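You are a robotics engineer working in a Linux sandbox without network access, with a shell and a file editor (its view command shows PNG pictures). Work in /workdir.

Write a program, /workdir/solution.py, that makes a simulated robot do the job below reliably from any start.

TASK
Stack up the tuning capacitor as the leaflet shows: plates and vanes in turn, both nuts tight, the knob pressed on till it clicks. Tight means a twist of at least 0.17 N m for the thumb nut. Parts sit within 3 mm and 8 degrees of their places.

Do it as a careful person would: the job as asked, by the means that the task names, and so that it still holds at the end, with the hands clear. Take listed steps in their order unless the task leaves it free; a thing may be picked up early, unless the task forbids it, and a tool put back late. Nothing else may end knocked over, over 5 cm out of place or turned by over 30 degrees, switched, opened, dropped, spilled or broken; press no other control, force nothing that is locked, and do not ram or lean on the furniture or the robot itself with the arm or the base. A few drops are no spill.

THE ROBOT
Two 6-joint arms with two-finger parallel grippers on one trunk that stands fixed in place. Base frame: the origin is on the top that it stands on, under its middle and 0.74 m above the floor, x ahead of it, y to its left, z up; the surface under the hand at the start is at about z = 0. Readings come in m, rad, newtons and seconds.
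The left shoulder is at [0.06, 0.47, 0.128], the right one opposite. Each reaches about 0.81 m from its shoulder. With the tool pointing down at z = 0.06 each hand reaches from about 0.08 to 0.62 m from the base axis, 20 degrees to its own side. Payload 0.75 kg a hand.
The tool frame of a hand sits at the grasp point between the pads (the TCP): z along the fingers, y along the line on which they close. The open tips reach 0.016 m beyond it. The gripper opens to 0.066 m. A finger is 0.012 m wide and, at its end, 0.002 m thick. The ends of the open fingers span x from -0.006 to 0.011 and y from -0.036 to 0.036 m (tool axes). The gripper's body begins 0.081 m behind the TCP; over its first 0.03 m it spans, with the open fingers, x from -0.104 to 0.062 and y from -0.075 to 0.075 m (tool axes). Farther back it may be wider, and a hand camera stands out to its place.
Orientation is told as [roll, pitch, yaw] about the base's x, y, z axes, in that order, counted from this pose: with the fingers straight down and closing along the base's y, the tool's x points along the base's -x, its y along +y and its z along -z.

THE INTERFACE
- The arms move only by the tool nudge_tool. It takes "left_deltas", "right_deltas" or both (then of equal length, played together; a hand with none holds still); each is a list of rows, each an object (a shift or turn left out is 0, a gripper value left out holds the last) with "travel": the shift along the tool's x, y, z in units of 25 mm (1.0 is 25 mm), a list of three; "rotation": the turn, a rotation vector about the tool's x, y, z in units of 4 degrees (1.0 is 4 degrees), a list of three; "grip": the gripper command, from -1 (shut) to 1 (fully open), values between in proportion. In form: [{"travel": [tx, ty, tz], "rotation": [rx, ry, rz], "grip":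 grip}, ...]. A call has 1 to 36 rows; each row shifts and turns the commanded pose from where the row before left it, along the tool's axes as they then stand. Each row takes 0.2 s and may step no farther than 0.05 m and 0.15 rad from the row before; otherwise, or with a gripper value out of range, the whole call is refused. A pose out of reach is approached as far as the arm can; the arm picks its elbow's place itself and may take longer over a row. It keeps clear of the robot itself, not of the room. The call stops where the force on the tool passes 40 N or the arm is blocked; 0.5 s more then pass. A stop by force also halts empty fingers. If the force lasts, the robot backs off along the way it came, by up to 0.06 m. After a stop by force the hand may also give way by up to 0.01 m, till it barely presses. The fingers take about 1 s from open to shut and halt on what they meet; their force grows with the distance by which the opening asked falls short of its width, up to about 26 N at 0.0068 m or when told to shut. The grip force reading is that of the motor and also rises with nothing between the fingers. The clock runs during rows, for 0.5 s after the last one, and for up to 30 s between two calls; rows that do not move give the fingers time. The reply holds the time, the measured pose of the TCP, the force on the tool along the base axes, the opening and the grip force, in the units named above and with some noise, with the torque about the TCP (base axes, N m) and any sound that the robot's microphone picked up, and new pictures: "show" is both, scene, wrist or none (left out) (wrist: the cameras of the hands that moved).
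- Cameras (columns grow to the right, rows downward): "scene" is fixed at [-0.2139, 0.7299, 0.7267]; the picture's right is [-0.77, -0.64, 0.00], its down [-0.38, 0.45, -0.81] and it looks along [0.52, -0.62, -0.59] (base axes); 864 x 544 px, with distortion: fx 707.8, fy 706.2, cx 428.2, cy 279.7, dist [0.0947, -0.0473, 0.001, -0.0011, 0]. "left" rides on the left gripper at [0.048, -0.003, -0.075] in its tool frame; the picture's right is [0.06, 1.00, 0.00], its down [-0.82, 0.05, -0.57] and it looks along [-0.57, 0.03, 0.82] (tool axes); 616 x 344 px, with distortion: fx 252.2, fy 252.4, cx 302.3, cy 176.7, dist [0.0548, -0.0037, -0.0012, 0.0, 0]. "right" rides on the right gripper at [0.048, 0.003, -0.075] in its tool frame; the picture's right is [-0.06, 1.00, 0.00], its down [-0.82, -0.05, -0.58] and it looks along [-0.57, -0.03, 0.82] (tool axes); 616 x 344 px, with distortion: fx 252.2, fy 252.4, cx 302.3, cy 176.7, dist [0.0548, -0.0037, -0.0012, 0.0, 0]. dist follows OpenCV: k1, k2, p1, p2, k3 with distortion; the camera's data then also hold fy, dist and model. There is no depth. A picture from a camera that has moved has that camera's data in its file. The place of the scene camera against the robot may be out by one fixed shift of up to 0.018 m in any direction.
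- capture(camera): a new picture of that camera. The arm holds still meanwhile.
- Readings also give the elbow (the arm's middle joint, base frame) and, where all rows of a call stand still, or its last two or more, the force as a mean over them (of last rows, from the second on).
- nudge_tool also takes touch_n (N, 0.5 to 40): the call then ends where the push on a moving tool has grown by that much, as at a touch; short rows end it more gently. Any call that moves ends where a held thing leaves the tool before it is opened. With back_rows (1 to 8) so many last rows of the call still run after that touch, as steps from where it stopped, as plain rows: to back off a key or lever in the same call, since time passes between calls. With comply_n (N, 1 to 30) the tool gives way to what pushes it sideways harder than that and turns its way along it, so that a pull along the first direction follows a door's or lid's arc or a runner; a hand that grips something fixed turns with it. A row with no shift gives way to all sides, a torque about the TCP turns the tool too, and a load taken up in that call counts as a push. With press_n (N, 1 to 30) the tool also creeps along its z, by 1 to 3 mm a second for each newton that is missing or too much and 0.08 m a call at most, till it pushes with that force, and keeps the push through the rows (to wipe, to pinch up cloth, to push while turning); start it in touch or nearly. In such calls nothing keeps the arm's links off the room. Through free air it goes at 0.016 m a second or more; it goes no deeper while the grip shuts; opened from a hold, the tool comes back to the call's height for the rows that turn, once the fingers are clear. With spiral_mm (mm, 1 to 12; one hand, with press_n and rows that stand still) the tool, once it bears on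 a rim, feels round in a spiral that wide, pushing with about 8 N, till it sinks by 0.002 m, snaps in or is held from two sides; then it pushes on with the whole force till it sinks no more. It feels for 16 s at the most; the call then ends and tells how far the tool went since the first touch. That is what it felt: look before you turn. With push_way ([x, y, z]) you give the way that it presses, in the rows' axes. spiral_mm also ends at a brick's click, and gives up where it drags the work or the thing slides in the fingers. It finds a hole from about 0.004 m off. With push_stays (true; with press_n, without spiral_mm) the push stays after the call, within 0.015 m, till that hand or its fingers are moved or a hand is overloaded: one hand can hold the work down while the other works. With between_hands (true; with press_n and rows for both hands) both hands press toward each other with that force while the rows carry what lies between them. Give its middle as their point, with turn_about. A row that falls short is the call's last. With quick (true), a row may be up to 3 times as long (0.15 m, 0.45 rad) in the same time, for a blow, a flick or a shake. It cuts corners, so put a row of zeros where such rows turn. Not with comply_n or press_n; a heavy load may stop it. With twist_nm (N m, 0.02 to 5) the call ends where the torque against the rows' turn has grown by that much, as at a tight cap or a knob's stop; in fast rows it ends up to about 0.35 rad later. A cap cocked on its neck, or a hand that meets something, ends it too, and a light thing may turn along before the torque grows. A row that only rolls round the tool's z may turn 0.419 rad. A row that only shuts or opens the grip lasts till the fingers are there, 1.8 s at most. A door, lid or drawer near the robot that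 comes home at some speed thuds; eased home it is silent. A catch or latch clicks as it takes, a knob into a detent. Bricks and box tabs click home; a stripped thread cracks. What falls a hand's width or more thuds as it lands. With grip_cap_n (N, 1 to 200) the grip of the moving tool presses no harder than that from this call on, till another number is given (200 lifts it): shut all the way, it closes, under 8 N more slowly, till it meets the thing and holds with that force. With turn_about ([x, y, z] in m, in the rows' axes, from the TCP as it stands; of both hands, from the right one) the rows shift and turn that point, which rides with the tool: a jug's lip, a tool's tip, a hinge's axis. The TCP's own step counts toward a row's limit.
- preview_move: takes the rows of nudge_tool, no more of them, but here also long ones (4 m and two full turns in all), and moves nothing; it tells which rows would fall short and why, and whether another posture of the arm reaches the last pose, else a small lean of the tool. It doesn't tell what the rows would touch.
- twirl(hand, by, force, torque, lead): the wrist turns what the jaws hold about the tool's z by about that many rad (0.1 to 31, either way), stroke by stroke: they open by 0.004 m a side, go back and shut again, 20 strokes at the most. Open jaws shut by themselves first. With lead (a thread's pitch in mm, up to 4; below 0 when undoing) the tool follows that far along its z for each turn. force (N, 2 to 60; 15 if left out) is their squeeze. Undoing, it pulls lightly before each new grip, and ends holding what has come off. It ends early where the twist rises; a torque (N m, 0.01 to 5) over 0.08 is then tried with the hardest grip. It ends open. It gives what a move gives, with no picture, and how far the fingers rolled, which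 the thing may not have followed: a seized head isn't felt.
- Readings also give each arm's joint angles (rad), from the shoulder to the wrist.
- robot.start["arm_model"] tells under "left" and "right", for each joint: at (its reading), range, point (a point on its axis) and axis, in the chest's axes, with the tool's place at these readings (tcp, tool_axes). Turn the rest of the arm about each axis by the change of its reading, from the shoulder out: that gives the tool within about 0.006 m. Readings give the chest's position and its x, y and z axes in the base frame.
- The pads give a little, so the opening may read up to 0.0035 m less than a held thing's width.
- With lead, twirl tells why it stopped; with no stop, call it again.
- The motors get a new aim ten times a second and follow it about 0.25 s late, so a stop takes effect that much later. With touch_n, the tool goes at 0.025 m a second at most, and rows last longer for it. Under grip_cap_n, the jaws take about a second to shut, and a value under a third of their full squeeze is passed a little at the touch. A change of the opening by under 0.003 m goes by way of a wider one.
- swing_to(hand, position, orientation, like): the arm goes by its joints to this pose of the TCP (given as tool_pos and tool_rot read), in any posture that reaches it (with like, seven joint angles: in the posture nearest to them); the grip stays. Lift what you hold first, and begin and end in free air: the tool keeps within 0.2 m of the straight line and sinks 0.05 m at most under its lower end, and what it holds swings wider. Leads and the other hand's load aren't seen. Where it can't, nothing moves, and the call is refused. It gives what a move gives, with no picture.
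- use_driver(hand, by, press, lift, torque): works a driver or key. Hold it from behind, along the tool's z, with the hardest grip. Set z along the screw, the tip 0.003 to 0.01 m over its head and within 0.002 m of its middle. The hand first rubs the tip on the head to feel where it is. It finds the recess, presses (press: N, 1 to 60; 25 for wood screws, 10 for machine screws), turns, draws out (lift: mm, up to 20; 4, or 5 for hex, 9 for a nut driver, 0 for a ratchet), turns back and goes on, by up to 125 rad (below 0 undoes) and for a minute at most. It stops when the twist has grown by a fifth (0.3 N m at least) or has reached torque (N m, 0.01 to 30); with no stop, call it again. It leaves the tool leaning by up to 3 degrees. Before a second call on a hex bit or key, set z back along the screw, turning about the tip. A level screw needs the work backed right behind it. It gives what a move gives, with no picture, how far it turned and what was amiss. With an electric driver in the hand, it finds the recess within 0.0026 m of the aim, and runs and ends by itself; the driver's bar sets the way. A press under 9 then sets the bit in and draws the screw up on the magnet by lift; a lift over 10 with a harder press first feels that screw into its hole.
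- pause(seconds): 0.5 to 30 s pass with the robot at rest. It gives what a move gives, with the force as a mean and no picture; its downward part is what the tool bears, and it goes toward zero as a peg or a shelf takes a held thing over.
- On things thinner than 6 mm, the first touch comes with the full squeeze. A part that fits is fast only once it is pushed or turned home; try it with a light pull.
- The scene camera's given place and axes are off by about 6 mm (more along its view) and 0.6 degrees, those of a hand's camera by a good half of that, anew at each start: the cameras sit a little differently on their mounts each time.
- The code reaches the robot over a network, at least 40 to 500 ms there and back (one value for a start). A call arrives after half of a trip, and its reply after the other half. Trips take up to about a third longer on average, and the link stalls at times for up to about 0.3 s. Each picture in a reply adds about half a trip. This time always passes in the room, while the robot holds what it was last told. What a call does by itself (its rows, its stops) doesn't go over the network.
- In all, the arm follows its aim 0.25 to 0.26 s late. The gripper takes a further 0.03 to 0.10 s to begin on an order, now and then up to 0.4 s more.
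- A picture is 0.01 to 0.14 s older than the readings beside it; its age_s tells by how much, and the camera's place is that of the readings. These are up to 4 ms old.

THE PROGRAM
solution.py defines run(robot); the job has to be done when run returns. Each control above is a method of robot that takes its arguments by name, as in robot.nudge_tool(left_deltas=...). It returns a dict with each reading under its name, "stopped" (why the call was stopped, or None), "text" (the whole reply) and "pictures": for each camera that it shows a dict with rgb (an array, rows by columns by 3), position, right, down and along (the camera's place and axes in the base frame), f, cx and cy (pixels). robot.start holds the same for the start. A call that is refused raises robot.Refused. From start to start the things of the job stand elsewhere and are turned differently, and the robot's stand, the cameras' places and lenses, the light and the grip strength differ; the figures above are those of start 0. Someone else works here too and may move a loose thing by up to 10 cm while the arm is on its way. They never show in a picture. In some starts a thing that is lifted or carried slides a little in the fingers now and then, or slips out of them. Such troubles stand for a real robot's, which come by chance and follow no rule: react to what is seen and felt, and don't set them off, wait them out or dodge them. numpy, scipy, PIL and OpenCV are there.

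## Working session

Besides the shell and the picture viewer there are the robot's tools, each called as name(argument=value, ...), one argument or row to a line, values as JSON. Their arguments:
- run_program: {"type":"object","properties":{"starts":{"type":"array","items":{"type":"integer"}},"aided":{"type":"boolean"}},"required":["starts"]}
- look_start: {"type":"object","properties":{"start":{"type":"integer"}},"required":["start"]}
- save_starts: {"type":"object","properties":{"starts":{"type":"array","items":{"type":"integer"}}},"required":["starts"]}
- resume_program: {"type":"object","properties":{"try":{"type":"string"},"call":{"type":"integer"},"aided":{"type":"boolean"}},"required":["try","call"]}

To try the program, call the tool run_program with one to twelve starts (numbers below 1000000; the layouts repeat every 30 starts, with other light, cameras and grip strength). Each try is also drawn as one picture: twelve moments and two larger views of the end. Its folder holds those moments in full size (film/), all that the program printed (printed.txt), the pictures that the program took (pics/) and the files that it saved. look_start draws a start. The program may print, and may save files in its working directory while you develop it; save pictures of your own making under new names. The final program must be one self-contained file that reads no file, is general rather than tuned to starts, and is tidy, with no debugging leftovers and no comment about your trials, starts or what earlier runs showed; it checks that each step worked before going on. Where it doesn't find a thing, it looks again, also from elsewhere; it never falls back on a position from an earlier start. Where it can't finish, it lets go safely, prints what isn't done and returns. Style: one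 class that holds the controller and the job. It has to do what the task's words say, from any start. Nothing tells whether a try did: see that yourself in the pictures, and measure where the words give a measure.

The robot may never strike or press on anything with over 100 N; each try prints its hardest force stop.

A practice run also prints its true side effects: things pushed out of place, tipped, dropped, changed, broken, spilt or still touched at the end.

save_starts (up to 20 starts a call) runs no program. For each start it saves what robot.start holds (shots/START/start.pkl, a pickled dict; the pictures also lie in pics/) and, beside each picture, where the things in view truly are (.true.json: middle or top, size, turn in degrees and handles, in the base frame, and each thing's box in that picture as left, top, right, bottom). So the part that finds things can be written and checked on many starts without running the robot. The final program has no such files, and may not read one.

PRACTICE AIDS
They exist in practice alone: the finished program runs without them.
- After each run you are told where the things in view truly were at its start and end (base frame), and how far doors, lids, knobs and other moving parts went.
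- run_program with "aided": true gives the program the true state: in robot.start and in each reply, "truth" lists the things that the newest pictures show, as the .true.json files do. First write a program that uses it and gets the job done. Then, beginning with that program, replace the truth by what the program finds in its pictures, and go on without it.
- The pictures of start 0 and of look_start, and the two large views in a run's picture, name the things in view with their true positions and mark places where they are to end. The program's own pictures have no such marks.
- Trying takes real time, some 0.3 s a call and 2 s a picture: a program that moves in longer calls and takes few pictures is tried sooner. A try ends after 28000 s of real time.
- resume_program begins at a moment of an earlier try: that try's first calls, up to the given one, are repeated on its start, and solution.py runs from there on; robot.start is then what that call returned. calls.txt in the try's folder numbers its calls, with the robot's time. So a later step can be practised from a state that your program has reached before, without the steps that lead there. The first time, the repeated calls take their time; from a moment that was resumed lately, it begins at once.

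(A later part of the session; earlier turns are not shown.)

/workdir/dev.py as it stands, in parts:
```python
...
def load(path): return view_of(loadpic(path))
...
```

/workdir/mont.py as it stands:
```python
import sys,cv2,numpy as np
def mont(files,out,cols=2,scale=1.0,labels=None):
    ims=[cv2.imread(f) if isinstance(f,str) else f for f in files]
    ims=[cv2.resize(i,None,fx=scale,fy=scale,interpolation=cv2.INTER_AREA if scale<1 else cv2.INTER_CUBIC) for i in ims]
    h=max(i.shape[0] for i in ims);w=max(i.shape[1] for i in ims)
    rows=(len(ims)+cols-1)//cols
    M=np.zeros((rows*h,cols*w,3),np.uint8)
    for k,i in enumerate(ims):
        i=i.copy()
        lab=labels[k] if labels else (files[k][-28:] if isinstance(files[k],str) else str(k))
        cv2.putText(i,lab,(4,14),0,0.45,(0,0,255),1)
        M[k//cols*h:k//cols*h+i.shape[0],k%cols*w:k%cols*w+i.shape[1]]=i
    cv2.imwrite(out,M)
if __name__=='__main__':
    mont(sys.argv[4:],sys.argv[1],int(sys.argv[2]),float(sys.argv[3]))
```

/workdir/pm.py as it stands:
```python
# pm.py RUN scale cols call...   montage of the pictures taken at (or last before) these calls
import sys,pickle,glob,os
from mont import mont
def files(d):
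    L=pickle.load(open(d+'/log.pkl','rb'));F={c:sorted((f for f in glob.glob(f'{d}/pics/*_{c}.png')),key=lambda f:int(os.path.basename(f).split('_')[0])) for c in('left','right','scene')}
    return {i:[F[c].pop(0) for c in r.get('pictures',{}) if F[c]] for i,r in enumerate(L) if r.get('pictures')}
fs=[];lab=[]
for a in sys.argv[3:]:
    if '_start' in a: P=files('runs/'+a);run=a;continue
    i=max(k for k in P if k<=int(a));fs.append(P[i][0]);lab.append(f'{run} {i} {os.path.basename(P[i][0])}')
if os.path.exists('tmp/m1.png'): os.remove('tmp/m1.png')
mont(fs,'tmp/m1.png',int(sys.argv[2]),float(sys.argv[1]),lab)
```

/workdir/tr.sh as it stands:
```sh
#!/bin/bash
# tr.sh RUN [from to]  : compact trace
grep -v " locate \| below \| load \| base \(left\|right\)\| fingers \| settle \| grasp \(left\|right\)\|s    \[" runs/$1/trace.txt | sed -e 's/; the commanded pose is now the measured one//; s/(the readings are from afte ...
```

```bash
cd /workdir; for s in 22 7 11 3 15 19 18; do echo == $s; grep -h "PROBE\| twist \|TEXT" runs/025_start$s/trace.txt | sed 's/ twist \(True\|False\) \([-0-9.]*\) \(\[[^]]*\]\) [0-9.]* ([^ ]* [^ ]* \([^)]*\)) ((.* \(.*\) .*/ tw \1 \2 \3 \4 yaw \5/' | cut -c1-260; done
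```

```text
== 22
296 816s PROBE A 33.10 0:-0.07:96.0 4:0.25:96.0 9:0.29:96.0 14:0.33:96.0 19:0.31:95.0 25:0.36:95.0 30:0.33:95.0 35:0.24:95.0 40:0.25:95.0 46:0.33:94.0 [6.1 1.6 20.9]
302 830s tw True 0.98 [6.0 1.6 18.5] 0.34 yaw 45.00
308 844s tw False 0.78 [6.8 1.3 18.5] -0.14 yaw 18.00
318 856s PROBE B 33.30 -0:0.06:20.0 5:0.19:20.0 10:0.27:20.0 16:0.28:20.0 22:0.22:20.0 27:0.30:20.0 [3.3 1.0 19.9]
366 1004s tw True 0.99 [5.3 0.8 18.6] 0.23 yaw 170.00
372 1018s tw True 0.98 [4.9 1.2 18.7] 0.26 yaw 119.00
378 1031s tw False 0.67 [3.0 0.8 18.3] -0.14 yaw 86.00
388 1043s PROBE B 33.50 -0:-0.11:88.0 5:0.31:87.0 10:0.26:87.0 16:0.25:87.0 22:0.38:87.0 27:0.27:87.0 [2.5 0.9 19.3]
403 1067s PROBE C 33.10 0:0.08:25.0 5:0.33:25.0 11:0.31:25.0 17:0.24:25.0 22:0.27:25.0 28:0.25:25.0 [2.1 0.3 22.2]
407 1113s TEXT t: 1112.7 | fingers rolled: 0.087 | strokes: 2 | stopped: the twist at the wrist rose to the torque asked for
407 1113s STOPPED the twist at the wrist rose to the torque asked for
420 1128s PROBE D 32.80 0:0.00:25.0 -5:-0.18:25.0 -11:-0.30:25.0 -16:-0.33:25.0 -22:-0.33:25.0 -28:-0.35:25.0 -34:-0.31:25.0 -39:-0.30:25.0 [4.1 -0.3 21.6]
== 7
321 962s PROBE A 33.00 0:0.00:75.0 4:0.25:75.0 9:0.28:75.0 15:0.30:74.0 20:0.34:72.0 25:0.29:72.0 30:0.37:72.0 35:0.31:71.0 41:0.24:71.0 46:0.26:71.0 [4.7 0.3 20.7]
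327 977s tw True 0.98 [4.5 0.5 17.0] 0.28 yaw 18.00
333 991s tw False 0.94 [6.5 0.4 16.6] -0.16 yaw -22.00
343 1005s PROBE B 32.50 0:-0.06:-21.0 5:0.15:-21.0 11:0.20:-21.0 16:0.19:-21.0 22:0.30:-21.0 28:0.23:-21.0 [3.9 0.2 19.6]
515 1534s tw True 0.99 [5.8 -0.1 18.7] 0.22 yaw -135.00
521 1549s tw True 0.99 [5.7 0.1 18.6] 0.28 yaw -178.00
527 1564s tw True 0.99 [5.8 0.0 18.6] 0.26 yaw 138.00
533 1578s tw False 0.62 [5.5 -0.3 18.4] -0.21 yaw 116.00
543 1591s PROBE B 32.50 0:0.02:117.0 5:0.26:117.0 11:0.19:117.0 16:0.29:117.0 22:0.20:117.0 27:0.28:117.0 [3.6 -0.3 22.9]
557 1612s PROBE C 32.80 -0:0.07:-18.0 5:0.28:-18.0 11:0.30:-18.0 16:0.30:-18.0 22:0.28:-18.0 28:0.25:-18.0 [3.2 0.2 20.6]
561 1671s TEXT t: 1670.9 | fingers rolled: 0.087 | strokes: 2 | stopped: the twist at the wrist rose to the torque asked for
561 1671s STOPPED the twist at the wrist rose to the torque asked for
574 1687s PROBE D 32.80 0:-0.01:-18.0 -5:-0.32:-18.0 -11:-0.30:-18.0 -17:-0.32:-18.0 -22:-0.32:-18.0 -28:-0.23:-17.0 -34:-0.24:-17.0 -39:-0.27:-17.0 [2.7 -0.2 22.1]
== 11
329 911s PROBE A 29.90 -0:-0.04:-93.0 4:0.31:-94.0 9:0.33:-96.0 14:0.29:-96.0 20:0.38:-96.0 25:0.25:-97.0 30:0.27:-97.0 35:0.25:-97.0 40:0.28:-97.0 46:0.25:-97.0 [3.1 0.9 23.4]
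335 925s tw True 0.99 [5.0 0.2 18.4] 0.19 yaw -151.00
341 938s tw True 0.99 [4.9 0.5 18.3] 0.27 yaw 165.00
347 953s tw True 0.98 [6.4 0.5 18.0] 0.32 yaw 124.00
353 964s tw False 0.30 [5.3 0.6 18.2] -0.21 yaw 117.00
363 975s PROBE B 30.20 0:-0.04:120.0 5:0.13:120.0 10:0.19:120.0 16:0.24:120.0 22:0.22:120.0 28:0.25:120.0 [2.9 0.7 20.9]
== 3
330 987s PROBE A 32.80 -0:0.06:-47.0 4:0.07:-51.0 9:0.07:-56.0 15:0.10:-61.0 20:0.15:-67.0 25:0.11:-72.0 30:0.12:-77.0 35:0.13:-82.0 41:0.11:-87.0 46:0.08:-92.0 [2.9 0.8 21.6]
336 1001s tw True 0.98 [3.6 1.0 17.8] 0.24 yaw -147.00
342 1016s tw True 0.98 [4.9 1.1 17.8] 0.18 yaw 156.00
348 1029s tw True 0.99 [5.0 0.8 17.8] 0.27 yaw 100.00
354 1043s tw True 0.99 [3.9 0.9 17.8] 0.26 yaw 45.00
360 1058s tw True 0.99 [4.6 0.8 17.6] 0.18 yaw -11.00
370 1072s PROBE B 32.50 0:-0.07:-11.0 5:0.20:-12.0 11:0.20:-13.0 16:0.28:-14.0 22:0.18:-14.0 27:0.29:-14.0 [3.0 0.3 21.3]
445 1293s tw True 0.99 [5.6 1.1 17.5] 0.30 yaw 60.00
451 1307s tw True 0.99 [5.5 1.3 17.3] 0.23 yaw 6.00
457 1320s tw False 0.48 [4.1 1.1 17.1] -0.20 yaw -15.00
467 1334s PROBE B 33.20 0:0.01:-13.0 5:0.28:-13.0 11:0.22:-13.0 16:0.22:-13.0 22:0.22:-13.0 28:0.28:-13.0 [3.6 1.3 23.3]
482 1360s PROBE C 33.30 0:-0.01:-18.0 5:0.34:-18.0 10:0.26:-18.0 16:0.21:-19.0 22:0.25:-19.0 28:0.22:-19.0 [2.7 0.6 19.9]
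486 1387s TEXT t: 1386.8 | stops so far: 1, the hardest at 40 N | fingers rolled: 0.087 | strokes: 2 | stopped: the twist at the wrist rose to the torque asked for
486 1387s STOPPED the twist at the wrist rose to the torque asked for
499 1403s PROBE D 33.20 0:-0.03:-16.0 -5:-0.26:-15.0 -11:-0.22:-10.0 -16:-0.23:-4.0 -22:-0.13:2.0 -28:-0.12:7.0 -34:-0.11:13.0 -40:-0.12:19.0 [1.4 0.3 20.7]
== 15
357 1179s PROBE A 30.80 -0:-0.03:-123.0 4:0.30:-123.0 9:0.37:-124.0 14:0.35:-125.0 20:0.33:-126.0 25:0.34:-126.0 30:0.27:-127.0 35:0.25:-127.0 41:0.28:-127.0 46:0.25:-127.0 [2.6 -0.5 23.3]
363 1194s tw True 0.99 [3.1 -0.5 16.9] 0.24 yaw -178.00
369 1209s tw True 0.99 [5.6 -0.5 16.9] 0.26 yaw 140.00
375 1224s tw True 0.99 [5.7 -0.5 16.9] 0.29 yaw 97.00
381 1240s tw False 0.68 [5.9 -0.7 16.8] -0.20 yaw 71.00
391 1257s PROBE B 30.80 -0:-0.01:72.0 5:0.13:72.0 11:0.10:72.0 16:0.13:72.0 22:0.07:72.0 28:0.13:72.0 [2.3 -0.8 17.6]
431 1391s tw True 0.98 [4.6 1.8 17.5] 0.22 yaw -6.00
437 1407s tw True 0.99 [6.3 1.8 17.3] 0.26 yaw -51.00
443 1423s tw False 0.95 [5.1 2.1 17.3] -0.17 yaw -98.00
453 1440s PROBE B 30.60 0:-0.06:-67.0 4:0.20:-67.0 10:0.32:-67.0 16:0.24:-67.0 22:0.32:-67.0 27:0.37:-67.0 [5.3 1.2 22.0]
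468 1469s PROBE C 30.90 0:-0.04:100.0 5:0.21:100.0 10:0.32:100.0 16:0.25:100.0 22:0.32:100.0 27:0.37:100.0 [3.7 -0.1 22.5]
472 1545s TEXT t: 1544.6 | fingers rolled: 0.279 | strokes: 3
485 1566s PROBE D 30.90 0:-0.07:107.0 -5:-0.34:107.0 -11:-0.24:107.0 -17:-0.22:107.0 -22:-0.25:107.0 -28:-0.17:107.0 -33:-0.35:107.0 -39:-0.34:107.0 [3.9 0.1 21.2]
== 19
332 1014s PROBE A 29.80 0:0.05:174.0 4:0.29:174.0 9:0.37:174.0 14:0.28:173.0 19:0.35:173.0 24:0.34:172.0 30:0.25:172.0 35:0.33:172.0 40:0.30:171.0 46:0.30:171.0 [6.4 0.3 22.9]
338 1030s tw True 0.98 [4.4 0.1 17.5] 0.19 yaw 118.00
344 1045s tw True 0.98 [3.2 0.3 17.3] 0.19 yaw 64.00
350 1059s tw False 0.54 [4.1 0.3 17.2] -0.22 yaw 40.00
360 1073s PROBE B 30.30 -0:-0.03:40.0 5:0.24:40.0 11:0.20:40.0 16:0.17:40.0 23:0.07:40.0 28:0.19:40.0 [3.9 0.2 18.5]
426 1257s tw False 0.78 [4.7 -2.0 18.6] -0.32 yaw -159.00
436 1271s PROBE B 29.80 0:-0.04:-159.0 5:0.34:-159.0 10:0.37:-159.0 16:0.30:-159.0 22:0.32:-159.0 28:0.18:-159.0 [-0.7 -0.5 21.4]
451 1298s PROBE C 30.40 0:0.09:43.0 5:0.27:43.0 11:0.25:43.0 16:0.32:43.0 22:0.34:43.0 28:0.31:43.0 [1.9 -1.0 23.6]
455 1322s TEXT t: 1321.5 | fingers rolled: 0.0 | strokes: 2 | stopped: the twist at the wrist rose to the torque asked for
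455 1322s STOPPED the twist at the wrist rose to the torque asked for
468 1339s PROBE D 30.00 0:-0.04:43.0 -5:-0.37:43.0 -11:-0.27:43.0 -16:-0.27:43.0 -22:-0.27:43.0 -28:-0.23:43.0 -34:-0.33:43.0 -40:-0.33:44.0 [3.3 -0.3 23.0]
== 18
432 1470s PROBE A 32.60 0:-0.01:-112.0 4:0.27:-112.0 10:0.22:-112.0 15:0.24:-113.0 20:0.33:-113.0 25:0.31:-114.0 30:0.30:-115.0 35:0.35:-115.0 40:0.35:-116.0 46:0.27:-116.0 [6.0 0.7 20.5]
438 1486s tw True 0.99 [3.1 0.4 17.9] 0.20 yaw -170.00
444 1498s tw False 0.15 [2.4 0.5 17.9] -0.16 yaw -177.00
454 1513s PROBE B 33.50 -0:0.06:-176.0 5:0.25:-176.0 10:0.33:-176.0 16:0.20:-176.0 22:0.27:-176.0 28:0.23:-176.0 [4.1 0.8 19.7]
```

```bash
cd /workdir
cat tmp/t7.py; python3 tmp/t7.py 025_start15 right 438 448; python3 tmp/t7.py 025_start15 right 376 388
```

```text
exec(open('tmp/v.py').read())
L=pickle.load(open(f'runs/{sys.argv[1]}/log.pkl','rb'));h=sys.argv[2]
for i in range(int(sys.argv[3]),int(sys.argv[4])+1):
    r=L[i]
    if h+'_tool_pos' not in r: continue
    a=Record(shoulder=np.array([.06,.47*(1 if h=='left' else -1),.128]),errors=r['state']['errors'][h]);q=inverse(a.shoulder,read_pose(r,h));T=true_tool(a,q);B=inv(r['state']['base'])@T
    tr=[(t['centre'],t['yaw']) for t in r.get('truth') or [] if t['name']=='capacitor base']
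    print(i,f"{r['t']:.1f}",r['call'][:5],{k:v for k,v in r['args'].items() if k in('press_n','twist_nm','spiral_mm')},(B[:3,3]*1e3).round(1),f'tilt {np.arccos(-T[2,2])/DEG:.1f} q5 {q[5]:.2f} w {r[h+"_grip_width"]*1e3:.1f}',r[h+'_force'],r[h+'_wrist_torque'],tr,(r['stopped'] or '')[:60])
438 1408.5 nudge {} [49.  19.4 96.3] tilt 0.3 q5 1.56 w 42.7 [0.1, -2.0, 3.4] [-0.08, 0.11, 0.07] [([0.295, -0.017, 0.051], -77.0)] 
439 1409.9 swing {} [49.3 19.  96.3] tilt 0.4 q5 1.56 w 42.4 [-1.1, -1.3, -0.3] [-0.03, 0.01, 0.01] [([0.295, -0.017, 0.051], -77.0)] 
440 1413.1 nudge {} [46.7 15.1 99.9] tilt 0.5 q5 0.57 w 42.4 [-2.2, -3.8, 0.1] [0.03, 0.04, -0.06] [([0.295, -0.017, 0.051], -77.0)] 
441 1414.7 nudge {} [47.  14.4 98.6] tilt 0.8 q5 0.57 w 30.3 [-2.1, -2.5, 0.1] [0.01, -0.02, -0.04] [([0.295, -0.017, 0.051], -77.0)] 
442 1417.2 nudge {'press_n': 6} [44.5 16.8 96.1] tilt 0.5 q5 0.57 w 30.3 [-0.7, -1.1, 6.7] [0.0, -0.02, 0.0] [([0.295, -0.017, 0.051], -77.0)] 
443 1423.2 nudge {'twist_nm': 0.27, 'press_n': 6} [52.3 15.9 96.1] tilt 1.1 q5 1.52 w 24.0 [0.2, 0.6, 1.3] [-0.08, -0.07, -0.17] [([0.295, -0.017, 0.051], -77.0)] stopped in row 10 (right hand): the torque grew by the amoun
444 1425.2 nudge {} [52.3 16.  96.5] tilt 1.0 q5 1.51 w 41.7 [0.6, 0.7, 0.2] [-0.08, 0.0, -0.01] [([0.295, -0.017, 0.051], -77.0)] 
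445 1426.3 swing {} [52.5 15.9 96.5] tilt 1.1 q5 1.51 w 41.7 [-0.5, -0.2, -0.5] [0.01, -0.04, -0.04] [([0.295, -0.017, 0.051], -77.0)] 
446 1429.5 nudge {} [ 46.5  16.9 102.1] tilt 0.5 q5 0.57 w 41.7 [0.1, -0.3, 1.3] [0.04, -0.07, -0.06] [([0.295, -0.017, 0.051], -77.0)] 
447 1431.3 nudge {} [ 47.5  16.4 101. ] tilt 0.3 q5 0.57 w 23.8 [-1.6, -2.5, 2.2] [0.22, 0.02, -0.03] [([0.295, -0.017, 0.051], -77.0)] 
448 1432.5 nudge {} [ 47.5  16.4 101. ] tilt 0.3 q5 0.57 w 23.8 [-0.5, -1.7, 1.5] [0.09, -0.05, -0.06] [([0.295, -0.017, 0.051], -77.0)] 
376 1226.6 nudge {} [-55.7  16.1  97.2] tilt 2.1 q5 0.65 w 41.5 [-1.3, -1.1, 6.1] [-0.09, -0.08, 0.05] [([0.295, -0.016, 0.051], -76.0)] 
377 1227.9 swing {} [-54.9  15.7  98.7] tilt 1.8 q5 0.65 w 41.7 [-2.4, -5.4, -0.9] [-0.01, 0.01, 0.0] [([0.295, -0.016, 0.051], -76.0)] 
378 1231.1 nudge {} [-52.   15.3 104.8] tilt 1.0 q5 -0.34 w 41.7 [0.5, 0.9, 2.5] [-0.01, 0.07, -0.09] [([0.295, -0.016, 0.051], -76.0)] 
379 1232.7 nudge {} [-51.2  14.  102.4] tilt 0.5 q5 -0.34 w 29.6 [-2.5, -4.4, 0.0] [0.01, -0.07, -0.03] [([0.295, -0.016, 0.051], -76.0)] 
380 1235.3 nudge {'press_n': 6} [-52.6  14.6  96.6] tilt 1.0 q5 -0.35 w 29.6 [-0.9, -1.0, 5.8] [-0.09, 0.06, -0.04] [([0.295, -0.016, 0.051], -76.0)] 
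381 1240.2 nudge {'twist_nm': 0.27, 'press_n': 6} [-51.9  18.5  96.8] tilt 2.1 q5 0.34 w 23.6 [0.3, 2.6, 0.2] [-0.02, 0.05, -0.2] [([0.295, -0.016, 0.051], -76.0)] stopped in row 8 (right hand): the torque grew by the amount
382 1242.1 nudge {} [-54.7  15.3  97.2] tilt 2.0 q5 0.34 w 41.8 [-0.6, 1.1, -0.4] [0.07, 0.05, -0.07] [([0.295, -0.016, 0.051], -76.0)] 
383 1243.3 swing {} [-55.   15.7  98.9] tilt 2.2 q5 0.34 w 41.8 [0.3, 1.7, 0.2] [-0.03, -0.06, -0.01] [([0.295, -0.016, 0.051], -76.0)] 
384 1246.1 nudge {} [-52.3  14.5 103.3] tilt 0.7 q5 -0.33 w 41.8 [-1.8, -2.2, 1.0] [-0.04, 0.02, -0.01] [([0.295, -0.016, 0.051], -76.0)] 
385 1248.0 nudge {} [-51.8  14.2 101.7] tilt 0.5 q5 -0.34 w 23.8 [-3.7, -5.9, 0.5] [-0.07, -0.06, 0.06] [([0.295, -0.016, 0.051], -76.0)] 
386 1249.2 nudge {} [-52.   14.2 101. ] tilt 0.3 q5 -0.34 w 23.8 [-1.8, -3.7, 0.9] [0.06, -0.07, -0.01] [([0.295, -0.016, 0.051], -76.0)] 
387 1250.6 nudge {} [-51.8  14.6 100.3] tilt 0.3 q5 -0.25 w 23.9 [-1.0, -6.5, 0.7] [0.1, 0.19, 0.13] [([0.295, -0.016, 0.051], -76.0)] 
388 1252.1 nudge {} [-51.8  14.8  99.7] tilt 0.4 q5 -0.15 w 23.9 [-0.7, 0.6, 0.2] [0.0, -0.08, 0.1] [([0.295, -0.016, 0.051], -76.0)] 
```

```bash
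cd /workdir; ./tr.sh 025_start28 130 222 | cut -c1-130 | awk 'NR<=45'; echo; ./tr.sh 025_start11 364 420 | cut -c1-200
```

```text
130 460s shut 0.0444 0.0443
136 477s over [0.6 0.3 4.0 0.6 0.1 4.5]
137 480s plunged [0.2 1.0 -11.6 0.2 0.8 -12.8] 0.0035 (0.10 -1.00 0.70)
138 482s lowered -0.0020 [-0.4328 0.5860 0.3333 -0.4342 0.1553 0.6157] (0.70 -2.70 8.90)
141 489s SEAT plate 0.79 248 [-0.2 0.2 1.2 5.1 7.9 -0.6] -0.17
141 489s TRUTH ((brass v [333.0 -53.0 41.0] -15.00 0) (notched [326.0 -25.0 53.0] -15.00 0))
141 489s ===== 5 vane 0
147 507s at grasp [-0.0082 -0.1458 -0.0731] [0.5 -0.6 1.2 5.4 3.3 7.4] (1.20 -0.80 4.40)
148 508s shut 0.0511 0.0519
153 523s over [0.3 -0.2 6.0]
154 525s plunged [-1.2 -0.8 -13.6] 0.0003 (-1.60 -3.30 -0.30)
155 528s lowered 0.0132 [-0.4 0.2 12.9] (-0.30 1.20 1.20)
156 530s lowered -0.0020 [-0.2216 0.2355 0.1336] (1.10 1.60 4.50)
159 535s SEAT vane 0.80 118 [-0.2 0.1 -1.2 16.6 0.8 -2.3] 0.0565
159 535s TRUTH ((notched [326.0 -25.0 53.0] -15.00 0) (brass v [332.0 -54.0 53.0] -15.00 0))
159 535s ===== 6 plate 0
167 556s at grasp [-0.0474 -0.0109 0.1987] [-1.3 -2.4 -4.4 14.6 0.5 -0.6] (1.10 0.40 12.20)
167 556s shut 0.0548 0.0443
169 560s ===== 6 plate 1
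175 580s at grasp [-0.0353 -0.1866 0.0682] [-0.9 2.5 -9.1 -7.8 -5.7 2.7] (0.40 -1.30 17.90)
175 580s shut 0.0571 0.0443
177 584s ===== 6 plate 2
181 618s ===== 6 plate 3
185 657s ===== 6 plate 4
189 696s ===== 6 plate 5
193 736s ===== 6 plate 6
197 776s ===== 6 plate 7
201 816s ===== 6 plate 8
205 856s ===== 6 plate 9
209 895s ===== 6 plate 10
213 936s ===== 6 plate 11
222 986s real time 1503.87 cpu 230.68 pictures 103

366 980s SEAT thumb nut 0.64 72 [-0.5 -0.2 2.8 6.8 -15.7 0.0] -0.21
369 996s SEAT thumb nut 0.79 75 [-0.0 -0.2 3.6 4.9 11.2 -0.1] -0.44
369 996s SEAT thumb nut 0.80 80 [0.0 0.0 0.3 -22.1 20.5 -0.0] -0.16
369 996s TRUTH ((red col [273.0 -36.0 84.0] -53.00 0) (thumb n [305.0 8.0 85.0] 120.00 0))
369 996s ===== 11 thumb nut 0
371 1007s LOST thumb nut [0.2168 -0.3555 0.0059]
371 1007s ===== 11 thumb nut 1
375 1033s found end plate 0 ()
375 1033s found plate 0 ()
375 1033s found vane 0 ()
375 1033s found knob 0 ((0.71 [0.2738 -0.4333 0.0123]))
375 1033s found thumb nut 12 ()
375 1033s found collar 0 ()
375 1033s TIGHT ROUTE 0.0220 (0.0212 0.0212 -0.18 0.0084 -0.18 -0.18 -0.18)
388 1082s found end plate 0 ()
388 1082s found plate 0 ()
388 1082s found vane 0 ()
388 1082s found knob 0 ((0.71 [0.2738 -0.4333 0.0123]))
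388 1082s found thumb nut 44 ()
388 1082s found collar 0 ()
401 1135s found end plate 0 ()
401 1135s found plate 0 ()
401 1135s found vane 0 ()
401 1135s found knob 0 ((0.71 [0.2738 -0.4333 0.0123]))
401 1135s found thumb nut 44 ()
401 1135s found collar 0 ()
414 1188s found end plate 0 ()
414 1188s found plate 0 ()
414 1188s found vane 0 ()
414 1188s found knob 0 ((0.71 [0.2738 -0.4333 0.0123]))
414 1188s found thumb nut 44 ()
414 1188s found collar 0 ()
419 1202s real time 2326.71 cpu 174.44 pictures 172
```

```bash
cd /workdir; grep -h SOUND runs/025_start*/trace.txt | cut -d' ' -f3- | sort | uniq -c; python3 - <<'EOF'
import pickle
for s in (15,22):
    L=pickle.load(open(f'/workdir/runs/025_start{s}/log.pkl','rb'));last=None
    for i,r in enumerate(L):
        n=sorted((t['centre'][1],t['centre'][2],t['yaw']) for t in r.get('truth') or [] if t['name']=='thumb nut' and .08<t['centre'][2]<.0865)
        n=[(round(a,2),b,c) for a,b,c in n]
        if n and n!=last and r.get('pictures'): print(s,i,round(r['t']),{k:v for k,v in r['args'].items() if k in('press_n','twist_nm')},[x[1:] for x in n]);last=n
EOF
```

```text
      5 SOUND heard snap
15 339 1139 {'twist_nm': 0.16} [(0.086, -174.0)]
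15 341 1148 {'twist_nm': 0.16} [(0.085, -121.0)]
15 343 1154 {'twist_nm': 0.16} [(0.085, -123.0)]
15 350 1168 {} [(0.085, -124.0)]
15 351 1170 {} [(0.085, -125.0)]
15 352 1171 {} [(0.085, -126.0)]
15 354 1174 {} [(0.085, -127.0)]
15 363 1194 {'twist_nm': 0.27, 'press_n': 6} [(0.085, -178.0)]
15 369 1209 {'twist_nm': 0.27, 'press_n': 6} [(0.085, 140.0)]
15 375 1224 {'twist_nm': 0.27, 'press_n': 6} [(0.085, 97.0)]
15 381 1240 {'twist_nm': 0.27, 'press_n': 6} [(0.084, 71.0)]
15 386 1249 {} [(0.085, 72.0)]
15 403 1290 {} [(0.082, -144.0), (0.085, 72.0)]
15 405 1299 {} [(0.085, 72.0)]
15 423 1366 {'twist_nm': 0.16} [(0.086, -62.0), (0.085, 72.0)]
15 425 1375 {'twist_nm': 0.16} [(0.085, 48.0), (0.085, 72.0)]
15 431 1391 {'twist_nm': 0.27, 'press_n': 6} [(0.085, -6.0), (0.084, 74.0)]
15 437 1407 {'twist_nm': 0.27, 'press_n': 6} [(0.085, -51.0), (0.084, 81.0)]
15 443 1423 {'twist_nm': 0.27, 'press_n': 6} [(0.085, -98.0), (0.084, 84.0)]
15 448 1432 {} [(0.085, -67.0), (0.085, 100.0)]
15 478 1556 {} [(0.085, -54.0), (0.085, 107.0)]
22 243 689 {} [(0.081, 153.0)]
22 274 772 {'twist_nm': 0.16} [(0.086, -36.0)]
22 278 785 {'twist_nm': 0.16} [(0.086, 11.0)]
22 282 798 {'twist_nm': 0.16} [(0.085, 96.0)]
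22 291 811 {} [(0.085, 95.0)]
22 296 816 {} [(0.085, 94.0)]
22 302 830 {'twist_nm': 0.27, 'press_n': 6} [(0.085, 45.0)]
22 308 844 {'twist_nm': 0.27, 'press_n': 6} [(0.085, 18.0)]
22 313 851 {} [(0.085, 20.0)]
22 333 906 {} [(0.081, -110.0), (0.085, 20.0)]
22 335 910 {} [(0.085, 20.0)]
22 356 978 {'twist_nm': 0.16} [(0.086, 167.0), (0.085, 22.0)]
22 360 989 {'twist_nm': 0.16} [(0.085, -135.0), (0.085, 22.0)]
22 366 1004 {'twist_nm': 0.27, 'press_n': 6} [(0.085, 170.0), (0.085, 22.0)]
22 372 1018 {'twist_nm': 0.27, 'press_n': 6} [(0.085, 119.0), (0.085, 24.0)]
22 378 1031 {'twist_nm': 0.27, 'press_n': 6} [(0.085, 86.0), (0.085, 25.0)]
22 383 1038 {} [(0.085, 88.0), (0.085, 25.0)]
22 384 1039 {} [(0.085, 87.0), (0.085, 25.0)]
22 398 1062 {} [(0.085, 88.0), (0.085, 25.0)]
```

```bash
cd /workdir; awk '$1>=159 && $1<=186' runs/025_start28/trace.txt | grep -v " load \| below " | cut -c1-140; awk '$1>=369 && $1<=375' runs/025_start11/trace.txt | grep "locate\|grasp" | cut -c1-140; python3 pm.py 1 3 025_start28 162 169 177 025_start11 371 373 374
```

```text
159 535s SEAT vane 0.80 118 [-0.2 0.1 -1.2 16.6 0.8 -2.3] 0.0565 (0.80 0.77 0.44 0.38 0.37 0.29 0.30 0.20 0.20 0.15 0.15 0.14 0.17 0.17 0.13
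159 535s TRUTH ((notched [326.0 -25.0 53.0] -15.00 0) (brass v [332.0 -54.0 53.0] -15.00 0))
159 535s ===== 6 plate 0
159 535s grasp left 1 0.41 0.93 6.73
161 543s locate plate (0.83 245 [0.4716 0.3039 0.0123] 14.32)
161 543s grasp left 1 0.70 1.60 14.32
163 547s locate plate (0.83 248 [0.4715 0.3039 0.0126] 14.57)
166 554s settle 3 [2.2 0.4 1.3]
167 556s at grasp [-0.0474 -0.0109 0.1987] [-1.3 -2.4 -4.4 14.6 0.5 -0.6] (1.10 0.40 12.20)
167 556s shut 0.0548 0.0443
169 560s ===== 6 plate 1
169 560s grasp left 2 2.96 5.05 11.14
170 568s locate plate (0.90 286 [0.4717 0.3024 0.0128] 14.74)
170 568s grasp left 2 2.97 4.50 11.30
172 573s locate plate (0.86 245 [0.4715 0.3026 0.0129] 14.34)
174 578s settle 2 [1.4 -1.2 -1.3]
175 580s at grasp [-0.0353 -0.1866 0.0682] [-0.9 2.5 -9.1 -7.8 -5.7 2.7] (0.40 -1.30 17.90)
175 580s shut 0.0571 0.0443
177 584s ===== 6 plate 2
177 584s grasp left 0 5.24 6.97 7.24
178 589s locate plate (0.89 141 [0.4721 0.3026 0.0141] 14.87)
178 589s grasp left 3 5.77 6.55 11.36
179 598s locate plate (0.90 127 [0.4723 0.3033 0.0144] 14.35)
179 598s grasp left 0 5.24 6.05 7.25
180 608s locate plate (0.89 146 [0.4724 0.3026 0.0145] 14.96)
180 608s grasp left 3 5.77 6.55 11.39
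181 618s locate plate (0.86 124 [0.4717 0.3036 0.0138] 14.07)
181 618s grasp left 0 5.24 6.05 7.25
181 618s ===== 6 plate 3
181 618s grasp left 0 5.24 6.05 7.25
182 629s locate plate (0.89 147 [0.4722 0.3025 0.0139] 14.51)
182 629s grasp left 3 5.77 6.55 11.39
183 638s locate plate (0.91 128 [0.4722 0.3035 0.0140] 14.48)
183 638s grasp left 0 5.24 6.05 7.24
184 647s locate plate (0.88 145 [0.4723 0.3024 0.0142] 14.84)
184 647s grasp left 3 5.77 6.55 11.40
185 657s locate plate (0.89 126 [0.4719 0.3034 0.0139] 14.00)
185 657s grasp left 0 5.24 6.05 7.23
185 657s ===== 6 plate 4
185 657s grasp left 0 5.24 6.05 7.23
186 667s locate plate (0.87 146 [0.4721 0.3024 0.0135] 14.28)
186 667s grasp left 3 5.77 6.55 11.39
369 996s grasp right 10 0.67 0.84 25.63
371 1007s locate thumb nut (0.48 76 [0.2242 -0.3484 0.0136] 89.86)
375 1033s locate thumb nut (0.51 79 [0.2155 -0.3578 0.0097] 96.24)
375 1033s locate thumb nut (0.55 54 [0.2396 -0.4771 0.0194] 121.28)
375 1033s locate thumb nut (0.55 78 [0.2194 -0.5300 0.0111] 50.88)
375 1033s locate thumb nut (0.49 77 [0.2072 -0.5683 0.0040] 98.84)
375 1033s locate thumb nut (0.34 87 [0.5250 -0.2635 0.0109] 1.24)
375 1033s locate thumb nut (0.64 76 [0.5367 -0.1938 0.0272] 41.22)
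375 1033s locate thumb nut (0.45 79 [0.2879 -0.1937 0.0044] 33.30)
375 1033s locate thumb nut (0.36 71 [0.0461 -0.3755 -0.0030] 90.14)
375 1033s locate thumb nut (0.56 77 [0.2436 -0.1998 0.0035] 102.14)
```

View /workdir/tmp/m1.png

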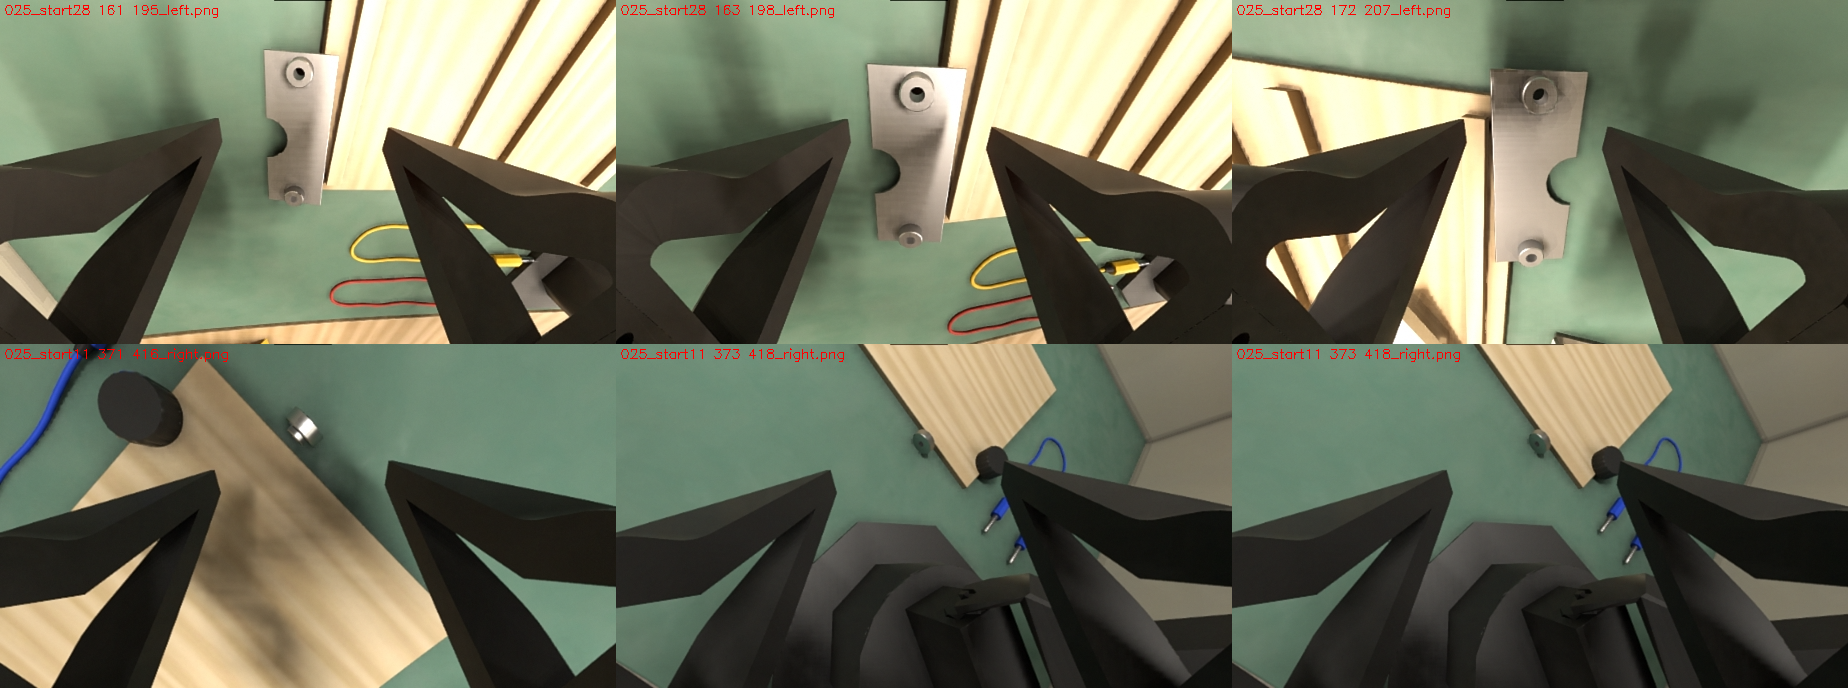

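```bash
cd /workdir; cat > st.py <<'EOF'
# st.py RUN... : per step: time, and notable events
import sys,re
for d in sys.argv[1:]:
    out=[];cur=None;t0=0
    for l in open(f'runs/{d}/trace.txt'):
        p=l.split()
        if len(p)<3 or not p[0].isdigit(): continue
        i,t,w=p[0],int(p[1][:-1]),p[2]
        if w=='=====':
            if p[-1]=='0': out.append(f'\n  {p[3]}{p[4][:2]}@{i}/{t}s' if 0 else f'| {p[3]}{p[4][:2]}@{i}/{t}:')
            else: out.append('+')
        elif w=='plunged': out.append('p')
        elif w=='shut': out.append('g' if abs(float(p[3])-float(p[4])+.0008)<.004 else f'G{float(p[3])*1e3:.0f}')
        elif w=='put': out.append('D')
        elif w=='LOST': out.append('L')
        elif w=='pull': out.append('PULL')
        elif w=='stroke': out.append('s')
        elif w=='twist': out.append('t' if p[3]=='True' else 'T')
        elif w=='cannot': out.append('X')
        elif w=='TIGHT': out.append('!')
        elif w=='SWING': out.append('R')
        elif w=='SEAT': out.append('o')
        elif w=='calibrated': out.append('c')
        elif w=='found' and p[3]=='base': out.append('B')
        elif w=='found' and p[3]=='collar': out.append('f')
        elif w=='STOPPED' and 'torque' not in l and 'twist' not in l: out.append('[F]' if 'force' in l else '[slip]' if 'left the' in l else '[blk]' if 'block' in l else '[?]')
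        elif w=='real': out.append(f' END {t}s')
    print(d,''.join(out))
EOF
python3 st.py 025_start{22,18,7,11,3,15,19,28}
```

```text
025_start22 Bccf| 0pl@29/131:gpo| 1va@47/208:gpo| 2pl@64/246:gpo| 3va@82/292:gpo| 4pl@99/335:gpo| 5va@116/379:gpo| 6pl@135/423:gpo| 7va@153/474:gD+gpo| 8en@182/543:gD+gpo| 9co@213/616:gpo| 10th@234/665:gpsssssssstTooo| 11th@324/877:gpsssssssttTo| 12kn@425/1141:gD+gpo END 1209s
025_start18 BccfgDPULLcc| 0pl@62/292:gppD+G28+gpo| 1va@109/437:gpo| 2pl@126/485:gpD+gpo| 3va@163/601:gpo| 4pl@181/654:gpo| 5va@199/704:gpo| 6pl@216/756:gD[slip]L+fL+fgD+gpo| 7va@274/951:gpo| 8en@292/1003:gpo| 9co@310/1057:gD+gDcBcc+gpo| 10th@380/1321:gpsssssssstTo| 11th@457/1519:gD+gD+gD+gD+gD+gD+gD+gD+gD+gD+gD+gD END 1901s
025_start7 BccfgDPULLcc| 0pl@60/263:L+gpo| 1va@81/322:gpo| 2pl@101/371:gpo| 3va@118/418:gpo| 4pl@137/469:gpo| 5va@154/512:gpppo| 6pl@185/587:fgpo| 7va@210/667:gpo| 8en@228/716:gpo| 9co@246/759:gpoooo| 10th@276/839:gpssssssstTo| 11th@346/1010:gD+gD+gD+gD+gD+gD+gL+ffgD+gpssssssstttTo| 12kn@577/1692:gpoo END 1762s
025_start11 BccfPULLcc| 0pl@49/229:G57+gpo| 1va@89/309:gpo| 2pl@107/353:gpo| 3va@125/398:gpo| 4pl@142/443:G0+G57+gpo| 5va@180/541:gpo| 6pl@198/586:gD+gpo| 7va@229/663:gpo| 8en@248/711:gpo| 9co@265/754:gpo| 10th@284/797:gpssssssstttTooo| 11th@369/996:L+f!fff END 1202s
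025_start3 BccfPULLcc| 0pl@45/226:gpo| 1va@67/285:gpo| 2pl@87/334:gpo| 3va@104/379:gpo| 4pl@123/428:gpo| 5va@141/483:gpo| 6pl@160/532:g[slip]L+fgpppo| 7va@204/669:gpo| 8en@224/723:gpo| 9co@241/766:gpo| 10th@259/807:gppppsssssstttttooo| 11th@376/1094:[F]G30+gD+gpsssssssttTo| 12kn@504/1416:gpo END 1462s
025_start15 BccfPULLcBcc| 0pl@61/296:gpo| 1va@77/351:gpo| 2pl@94/398:L+gpo| 3va@119/476:gpo| 4pl@138/527:gpo| 5va@156/579:gpo| 6pl@176/638:fG54+G54+G55+gD+gppo| 7va@243/841:gpo| 8en@263/894:gpo| 9co@279/938:L+fgpo| 10th@306/1027:gpsssssssstttTo| 11th@394/1263:gpsssssssttTo| 12kn@490/1580:gpo END 1650s
025_start19 BccfPULLcc| 0pl@45/232:gppo| 1va@67/294:gpo| 2pl@90/352:gpo| 3va@106/397:gpo| 4pl@125/447:G57+gppo| 5va@159/547:gpo| 6pl@178/596:G57+gD+gppo| 7va@218/706:gpo| 8en@236/751:gpo| 9co@253/795:gpoooo| 10th@285/883:gpsssssssttTo| 11th@363/1079:gD+gpsssssssTo| 12kn@473/1354:gD+gpoo END 1460s
025_start28 BccfPULLcc| 0pl@45/227:gpo| 1va@66/291:gpo| 2pl@83/336:gpo| 3va@100/383:gpo| 4pl@122/438:gpo| 5va@141/489:gpo| 6pl@159/535:G55+G57++++++++++ END 986s
```

```bash
cd /workdir; awk '$1>=457 && $1<=500' runs/025_start18/trace.txt | grep -v "below\|settle" | cut -c1-150; echo; awk '$1>=310 && $1<=365' runs/025_start18/trace.txt | grep  "grasp [lr]\|load\|below\|put\|calibrated" | cut -c1-150; grep " shift \| pull " runs/025_start18/trace.txt
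```

```text
457 1519s SEAT thumb nut 0.62 72 [-0.0 0.2 0.8 -9.5 2.6 -0.0] -0.31 (0.62 0.61 0.31 0.30 0.19 0.23)
457 1519s TRUTH ((red col [354.0 -16.0 84.0] 84.00 0) (thumb n [311.0 17.0 85.0] -176.00 0))
457 1519s ===== 11 thumb nut 0
457 1519s grasp right 8 1.65 5.79 0.0169
459 1528s locate thumb nut (0.73 79 [0.4544 -0.4370 0.0106] 47.45)
459 1528s grasp right 8 1.66 5.81 23.74
460 1532s locate thumb nut (0.82 79 [0.4535 -0.4371 0.0128] 47.69)
460 1532s grasp right 8 1.68 5.74 23.92
462 1537s locate thumb nut (0.76 79 [0.4534 -0.4370 0.0133] 46.07)
464 1543s at grasp [-0.1483 -0.0280 0.5451] [-0.3 0.1 -2.4 7.3 3.9 1.2] (0.10 -2.90 11.10)
465 1544s shut 0.0244 0.0248
466 1548s load (0.75 65 [-0.7 0.7 0.5 3.6 11.2 -2.9])
466 1548s put down thumb nut [0.1910 -0.0168 0.0209]
470 1561s ===== 11 thumb nut 1
470 1561s grasp right 6 0.0000 4.12 0.0000
471 1565s locate thumb nut (0.81 76 [0.1929 -0.0133 0.0066] 0.47)
471 1565s grasp right 11 0.0100 4.05 0.47
473 1570s locate thumb nut (0.76 78 [0.1935 -0.0130 0.0062] 0.49)
476 1578s at grasp [0.2538 0.0178 0.0615] [-0.1 0.1 0.9 -0.2 0.9 -4.4] (0.20 0.50 1.60)
477 1580s shut 0.0236 0.0248
478 1583s load (0.81 54 [0.6 0.6 1.0 -1.5 -2.8 -2.1])
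478 1583s put down thumb nut [0.1945 -0.0156 0.0193]
482 1593s ===== 11 thumb nut 2
482 1593s grasp right 11 0.0000 4.02 0.0000
483 1595s locate thumb nut (0.80 78 [0.1922 -0.0176 0.0062] 1.25)
483 1595s grasp right 11 0.0300 4.06 1.25
485 1600s locate thumb nut (0.76 78 [0.1924 -0.0174 0.0067] 0.45)
488 1608s at grasp [0.0596 0.0480 0.4868] [0.1 1.2 1.2 4.9 1.3 0.3] (-0.20 1.00 0.80)
489 1610s shut 0.0234 0.0248
490 1613s load (0.83 53 [0.5 0.7 1.2 3.6 -1.7 0.0])
490 1613s put down thumb nut [0.1946 -0.0156 0.0191]
494 1623s ===== 11 thumb nut 3
494 1623s grasp right 11 0.0000 4.03 0.0000
495 1625s locate thumb nut (0.78 72 [0.1930 -0.0168 0.0053] 0.21)
495 1625s grasp right 11 0.0100 4.04 0.21
497 1630s locate thumb nut (0.75 78 [0.1931 -0.0174 0.0071] 0.48)
500 1638s at grasp [0.0 -0.4 1.2] [-0.9 1.0 0.4 -4.8 1.7 2.1] (1.00 0.80 1.30)

310 1057s below (0.66 237 [-0.2 0.2 -0.1 -0.1 -1.9 3.6])
310 1057s grasp right 15 1.68 2.18 34.61
312 1068s grasp right 11 1.26 2.06 32.24
313 1073s grasp right 11 1.27 1.79 32.48
320 1088s load (0.92 51 [-0.7 -1.8 0.4 -83.8 32.9 -79.9])
320 1088s put down collar [0.4495 -0.1515 0.0187]
324 1099s grasp right 11 0.0000 0.12 0.0000
325 1102s grasp right 10 0.48 0.65 18.40
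326 1105s grasp right 10 0.26 0.33 9.82
332 1119s load (0.76 52 [0.2 -0.1 -1.4 -125.3 73.5 -3.8])
334 1124s load (0.70 52 [-0.2 -0.2 0.2 -2.7 3.2 0.1])
334 1124s below (0.0740 104 [-3.2 -5.9 -2.4 -33.4 14.1 -39.8])
334 1124s below (0.10 197 [1.5 19.3 7.7 94.5 -13.5 59.2])
334 1124s put down collar [0.1933 -0.1974 0.0197]
341 1149s calibrated right [-0.5 0.0 0.3 1.3 -1.8 -1.1] [0.4 2.2 7.1] [0.3365 -0.0257 0.0000 0.0000 0.0000 -0.5604]
358 1236s calibrated right [-0.5 -0.0 0.3 1.2 -1.8 -1.0] [0.4 2.1 7.1] [0.3642 -0.0030 -0.0003 -0.0003 -0.0001 -0.1598]
362 1265s calibrated left [0.9 -0.2 1.2 -1.4 -1.6 -0.5] [-1.6 -0.7 4.2] [0.3636 -0.0027 -0.0002 -0.0002 -0.0003 -0.1574]
362 1265s grasp right 11 0.0000 0.25 0.0000
364 1281s grasp right 11 0.0100 0.0400 0.40
29 152s shift 45.05 1.67 [-0.0835 -0.0141 0.0000] (thumb nut)
40 212s shift 45.05 0.97 [-0.0835 -0.0141 0.0000] ()
40 212s pull right 1.28 8.03 [0.4122 0.9092 -0.0584]
62 292s shift 0.50 -0.70 None False
```

```bash
cd /workdir; awk '$1>=346 && $1<=480' runs/025_start7/trace.txt | grep  "=====\|shut\|load\|put\|LOST\|locate" | awk '/locate/{l=$0;next} {if(l&&/shut/)print l; l=""; print}' | cut -c1-120 | head -48; grep -h "SEAT collar" runs/025_start{7,19}/trace.txt | cut -c1-130;  awk '$1>=259 && $1<=322' runs/025_start3/trace.txt | grep "over\|plunged\|stroke" | cut -c1-130
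```

```text
346 1010s ===== 11 thumb nut 0
351 1030s locate thumb nut (0.78 66 [0.3719 -0.6078 0.0074] 179.80)
354 1037s shut 0.0239 0.0248
355 1040s load (0.81 58 [0.1 -0.9 1.1 -0.1 -0.0 0.0])
355 1040s put down thumb nut [0.3565 -0.5463 0.0237]
359 1052s ===== 11 thumb nut 1
364 1067s locate thumb nut (0.74 66 [0.3651 -0.5294 0.0068] 179.81)
369 1079s shut 0.0239 0.0248
370 1081s load (0.77 58 [1.1 -0.7 1.4 15.6 17.4 0.4])
370 1081s put down thumb nut [0.3884 -0.5321 0.0243]
374 1094s ===== 11 thumb nut 2
379 1108s locate thumb nut (0.80 66 [0.3937 -0.5150 0.0069] 179.67)
383 1117s shut 0.0238 0.0248
384 1120s load (0.80 57 [1.0 -0.9 -1.0 15.8 17.5 0.4])
384 1120s put down thumb nut [0.4188 -0.5299 0.0235]
388 1132s ===== 11 thumb nut 3
393 1146s locate thumb nut (0.74 66 [0.4251 -0.5125 0.0072] 179.70)
397 1155s shut 0.0234 0.0248
398 1158s load (0.80 57 [0.9 -0.9 -1.0 15.9 17.5 0.4])
398 1158s put down thumb nut [0.4487 -0.5299 0.0234]
402 1171s ===== 11 thumb nut 4
407 1185s locate thumb nut (0.74 66 [0.4549 -0.5098 0.0069] 179.97)
410 1192s shut 0.0236 0.0248
411 1194s load (0.84 57 [0.2 -0.1 -0.4 8.1 9.0 0.2])
411 1194s put down thumb nut [0.4785 -0.5308 0.0226]
415 1206s ===== 11 thumb nut 5
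420 1220s locate thumb nut (0.76 66 [0.4854 -0.5129 0.0070] 179.76)
423 1227s shut 0.0237 0.0248
424 1230s load (0.80 57 [0.0 0.1 -0.7 7.9 8.8 0.2])
424 1230s put down thumb nut [0.5385 -0.5157 0.0223]
428 1243s ===== 11 thumb nut 6
433 1257s locate thumb nut (0.76 66 [0.5456 -0.4979 0.0066] 179.76)
437 1266s shut 0.0236 0.0248
438 1269s LOST thumb nut [0.5735 -0.4747 0.0000]
440 1272s ===== 11 thumb nut 7
461 1373s locate thumb nut (0.38 79 [0.5824 -0.5040 0.0007] 0.47)
465 1383s shut 0.0241 0.0248
466 1386s load (0.22 64 [-4.1 4.6 -4.9 46.8 42.1 -12.4])
466 1386s load (0.39 63 [-0.2 -3.1 -2.9 322.7 43.3 1.9])
466 1386s put down thumb nut [0.5692 -0.4847 0.0210]
470 1394s ===== 11 thumb nut 8
475 1411s locate thumb nut (0.83 78 [0.5600 -0.4729 0.0112] 0.65)
480 1422s shut 0.0237 0.0248
266 808s SEAT collar 0.84 76 [-0.4 -0.4 3.2 6.4 -11.1 0.0] -0.11 (0.83 0.84 0.70 0.42 0.43 0.41 0.19 0.11 0.11 0.0900)
268 818s SEAT collar 0.77 78 [-0.5 -0.4 1.9 3.3 -8.2 -0.0] 0.0600 (0.77 0.77 0.54 0.45 0.43 0.25 0.19 0.15 0.11 0.14)
268 818s SEAT collar 0.79 82 [0.0 -0.0 0.1 -1.8 -17.3 -0.0] 0.0600 (0.79 0.78 0.24 0.29 0.0900 0.0700 0.0400 0.0500 0.0600 0.0500)
276 839s SEAT collar 0.82 79 [-0.2 -0.0 2.0 -8.1 -4.2 -0.0] -0.0948 (0.82 0.81 0.80 0.44 0.39 0.29 0.27 0.19 0.0800 0.0900)
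274 847s SEAT collar 0.84 72 [0.3 0.0 3.4 -6.7 20.9 0.0] 0.0561 (0.84 0.84 0.84 0.43 0.45 0.35 0.24 0.13 0.0800 0.0800)
276 857s SEAT collar 0.88 74 [-0.0 0.2 2.9 -0.1 5.3 0.0] 0.0600 (0.88 0.86 0.86 0.84 0.46 0.44 0.25 0.14 0.11 0.0600)
276 857s SEAT collar 0.80 81 [-0.1 -0.1 0.8 16.9 6.4 0.0] 0.0600 (0.80 0.80 0.21 0.27 0.17 0.12 0.0900 0.0700 0.16 0.19)
285 883s SEAT collar 0.86 80 [-0.6 0.0 2.6 9.8 -18.2 -0.0] 0.0600 (0.85 0.86 0.81 0.38 0.29 0.27 0.15 0.14 0.13 0.13)
273 846s over [-0.1 0.5 6.5]
274 849s plunged [-0.8 -1.9 -1.9] 0.0042 (1.30 -2.80 8.10)
280 863s over [0.6 0.5 6.1]
281 865s plunged [0.2 0.1 -2.9] 0.0046 (0.30 -2.40 5.00)
286 877s over [-0.4 -0.5 6.7]
287 880s plunged [-1.1 -2.2 -1.0] 0.0084 (-0.90 -5.80 5.60)
295 898s over [0.8 1.0 7.5]
296 901s plunged [-0.1 0.3 -6.9] 0.0046 (-0.40 0.40 2.20)
298 908s stroke 0.87 [-0.3 0.0 2.1] 0.0239 (0.0500 -0.16 0.0800) 32.80 ((0.0900 57.00 0))
300 918s stroke 1.75 [0.0 -1.3 -2.0] 0.0236 (0.0300 -0.18 0.0600) 32.80 ((0.0890 104.00 0))
304 930s stroke 2.62 [-0.1 -3.1 -4.3] 0.0236 (-0.0800 0.0700 0.12) 33.00 ((0.0880 151.00 0))
308 941s stroke 3.50 [-1.1 2.8 -0.8] 0.0236 (-0.0400 0.0700 0.11) 32.60 ((0.0870 -163.00 0))
312 953s stroke 4.37 [-0.8 -1.6 -3.7] 0.0233 (0.0800 -0.0800 0.0900) 33.40 ((0.0870 -115.00 0))
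316 967s stroke 5.19 [-1.8 3.3 3.0] 0.0237 (0.0000 -0.17 -0.12) 32.30 ((0.0860 -48.00 0))
```

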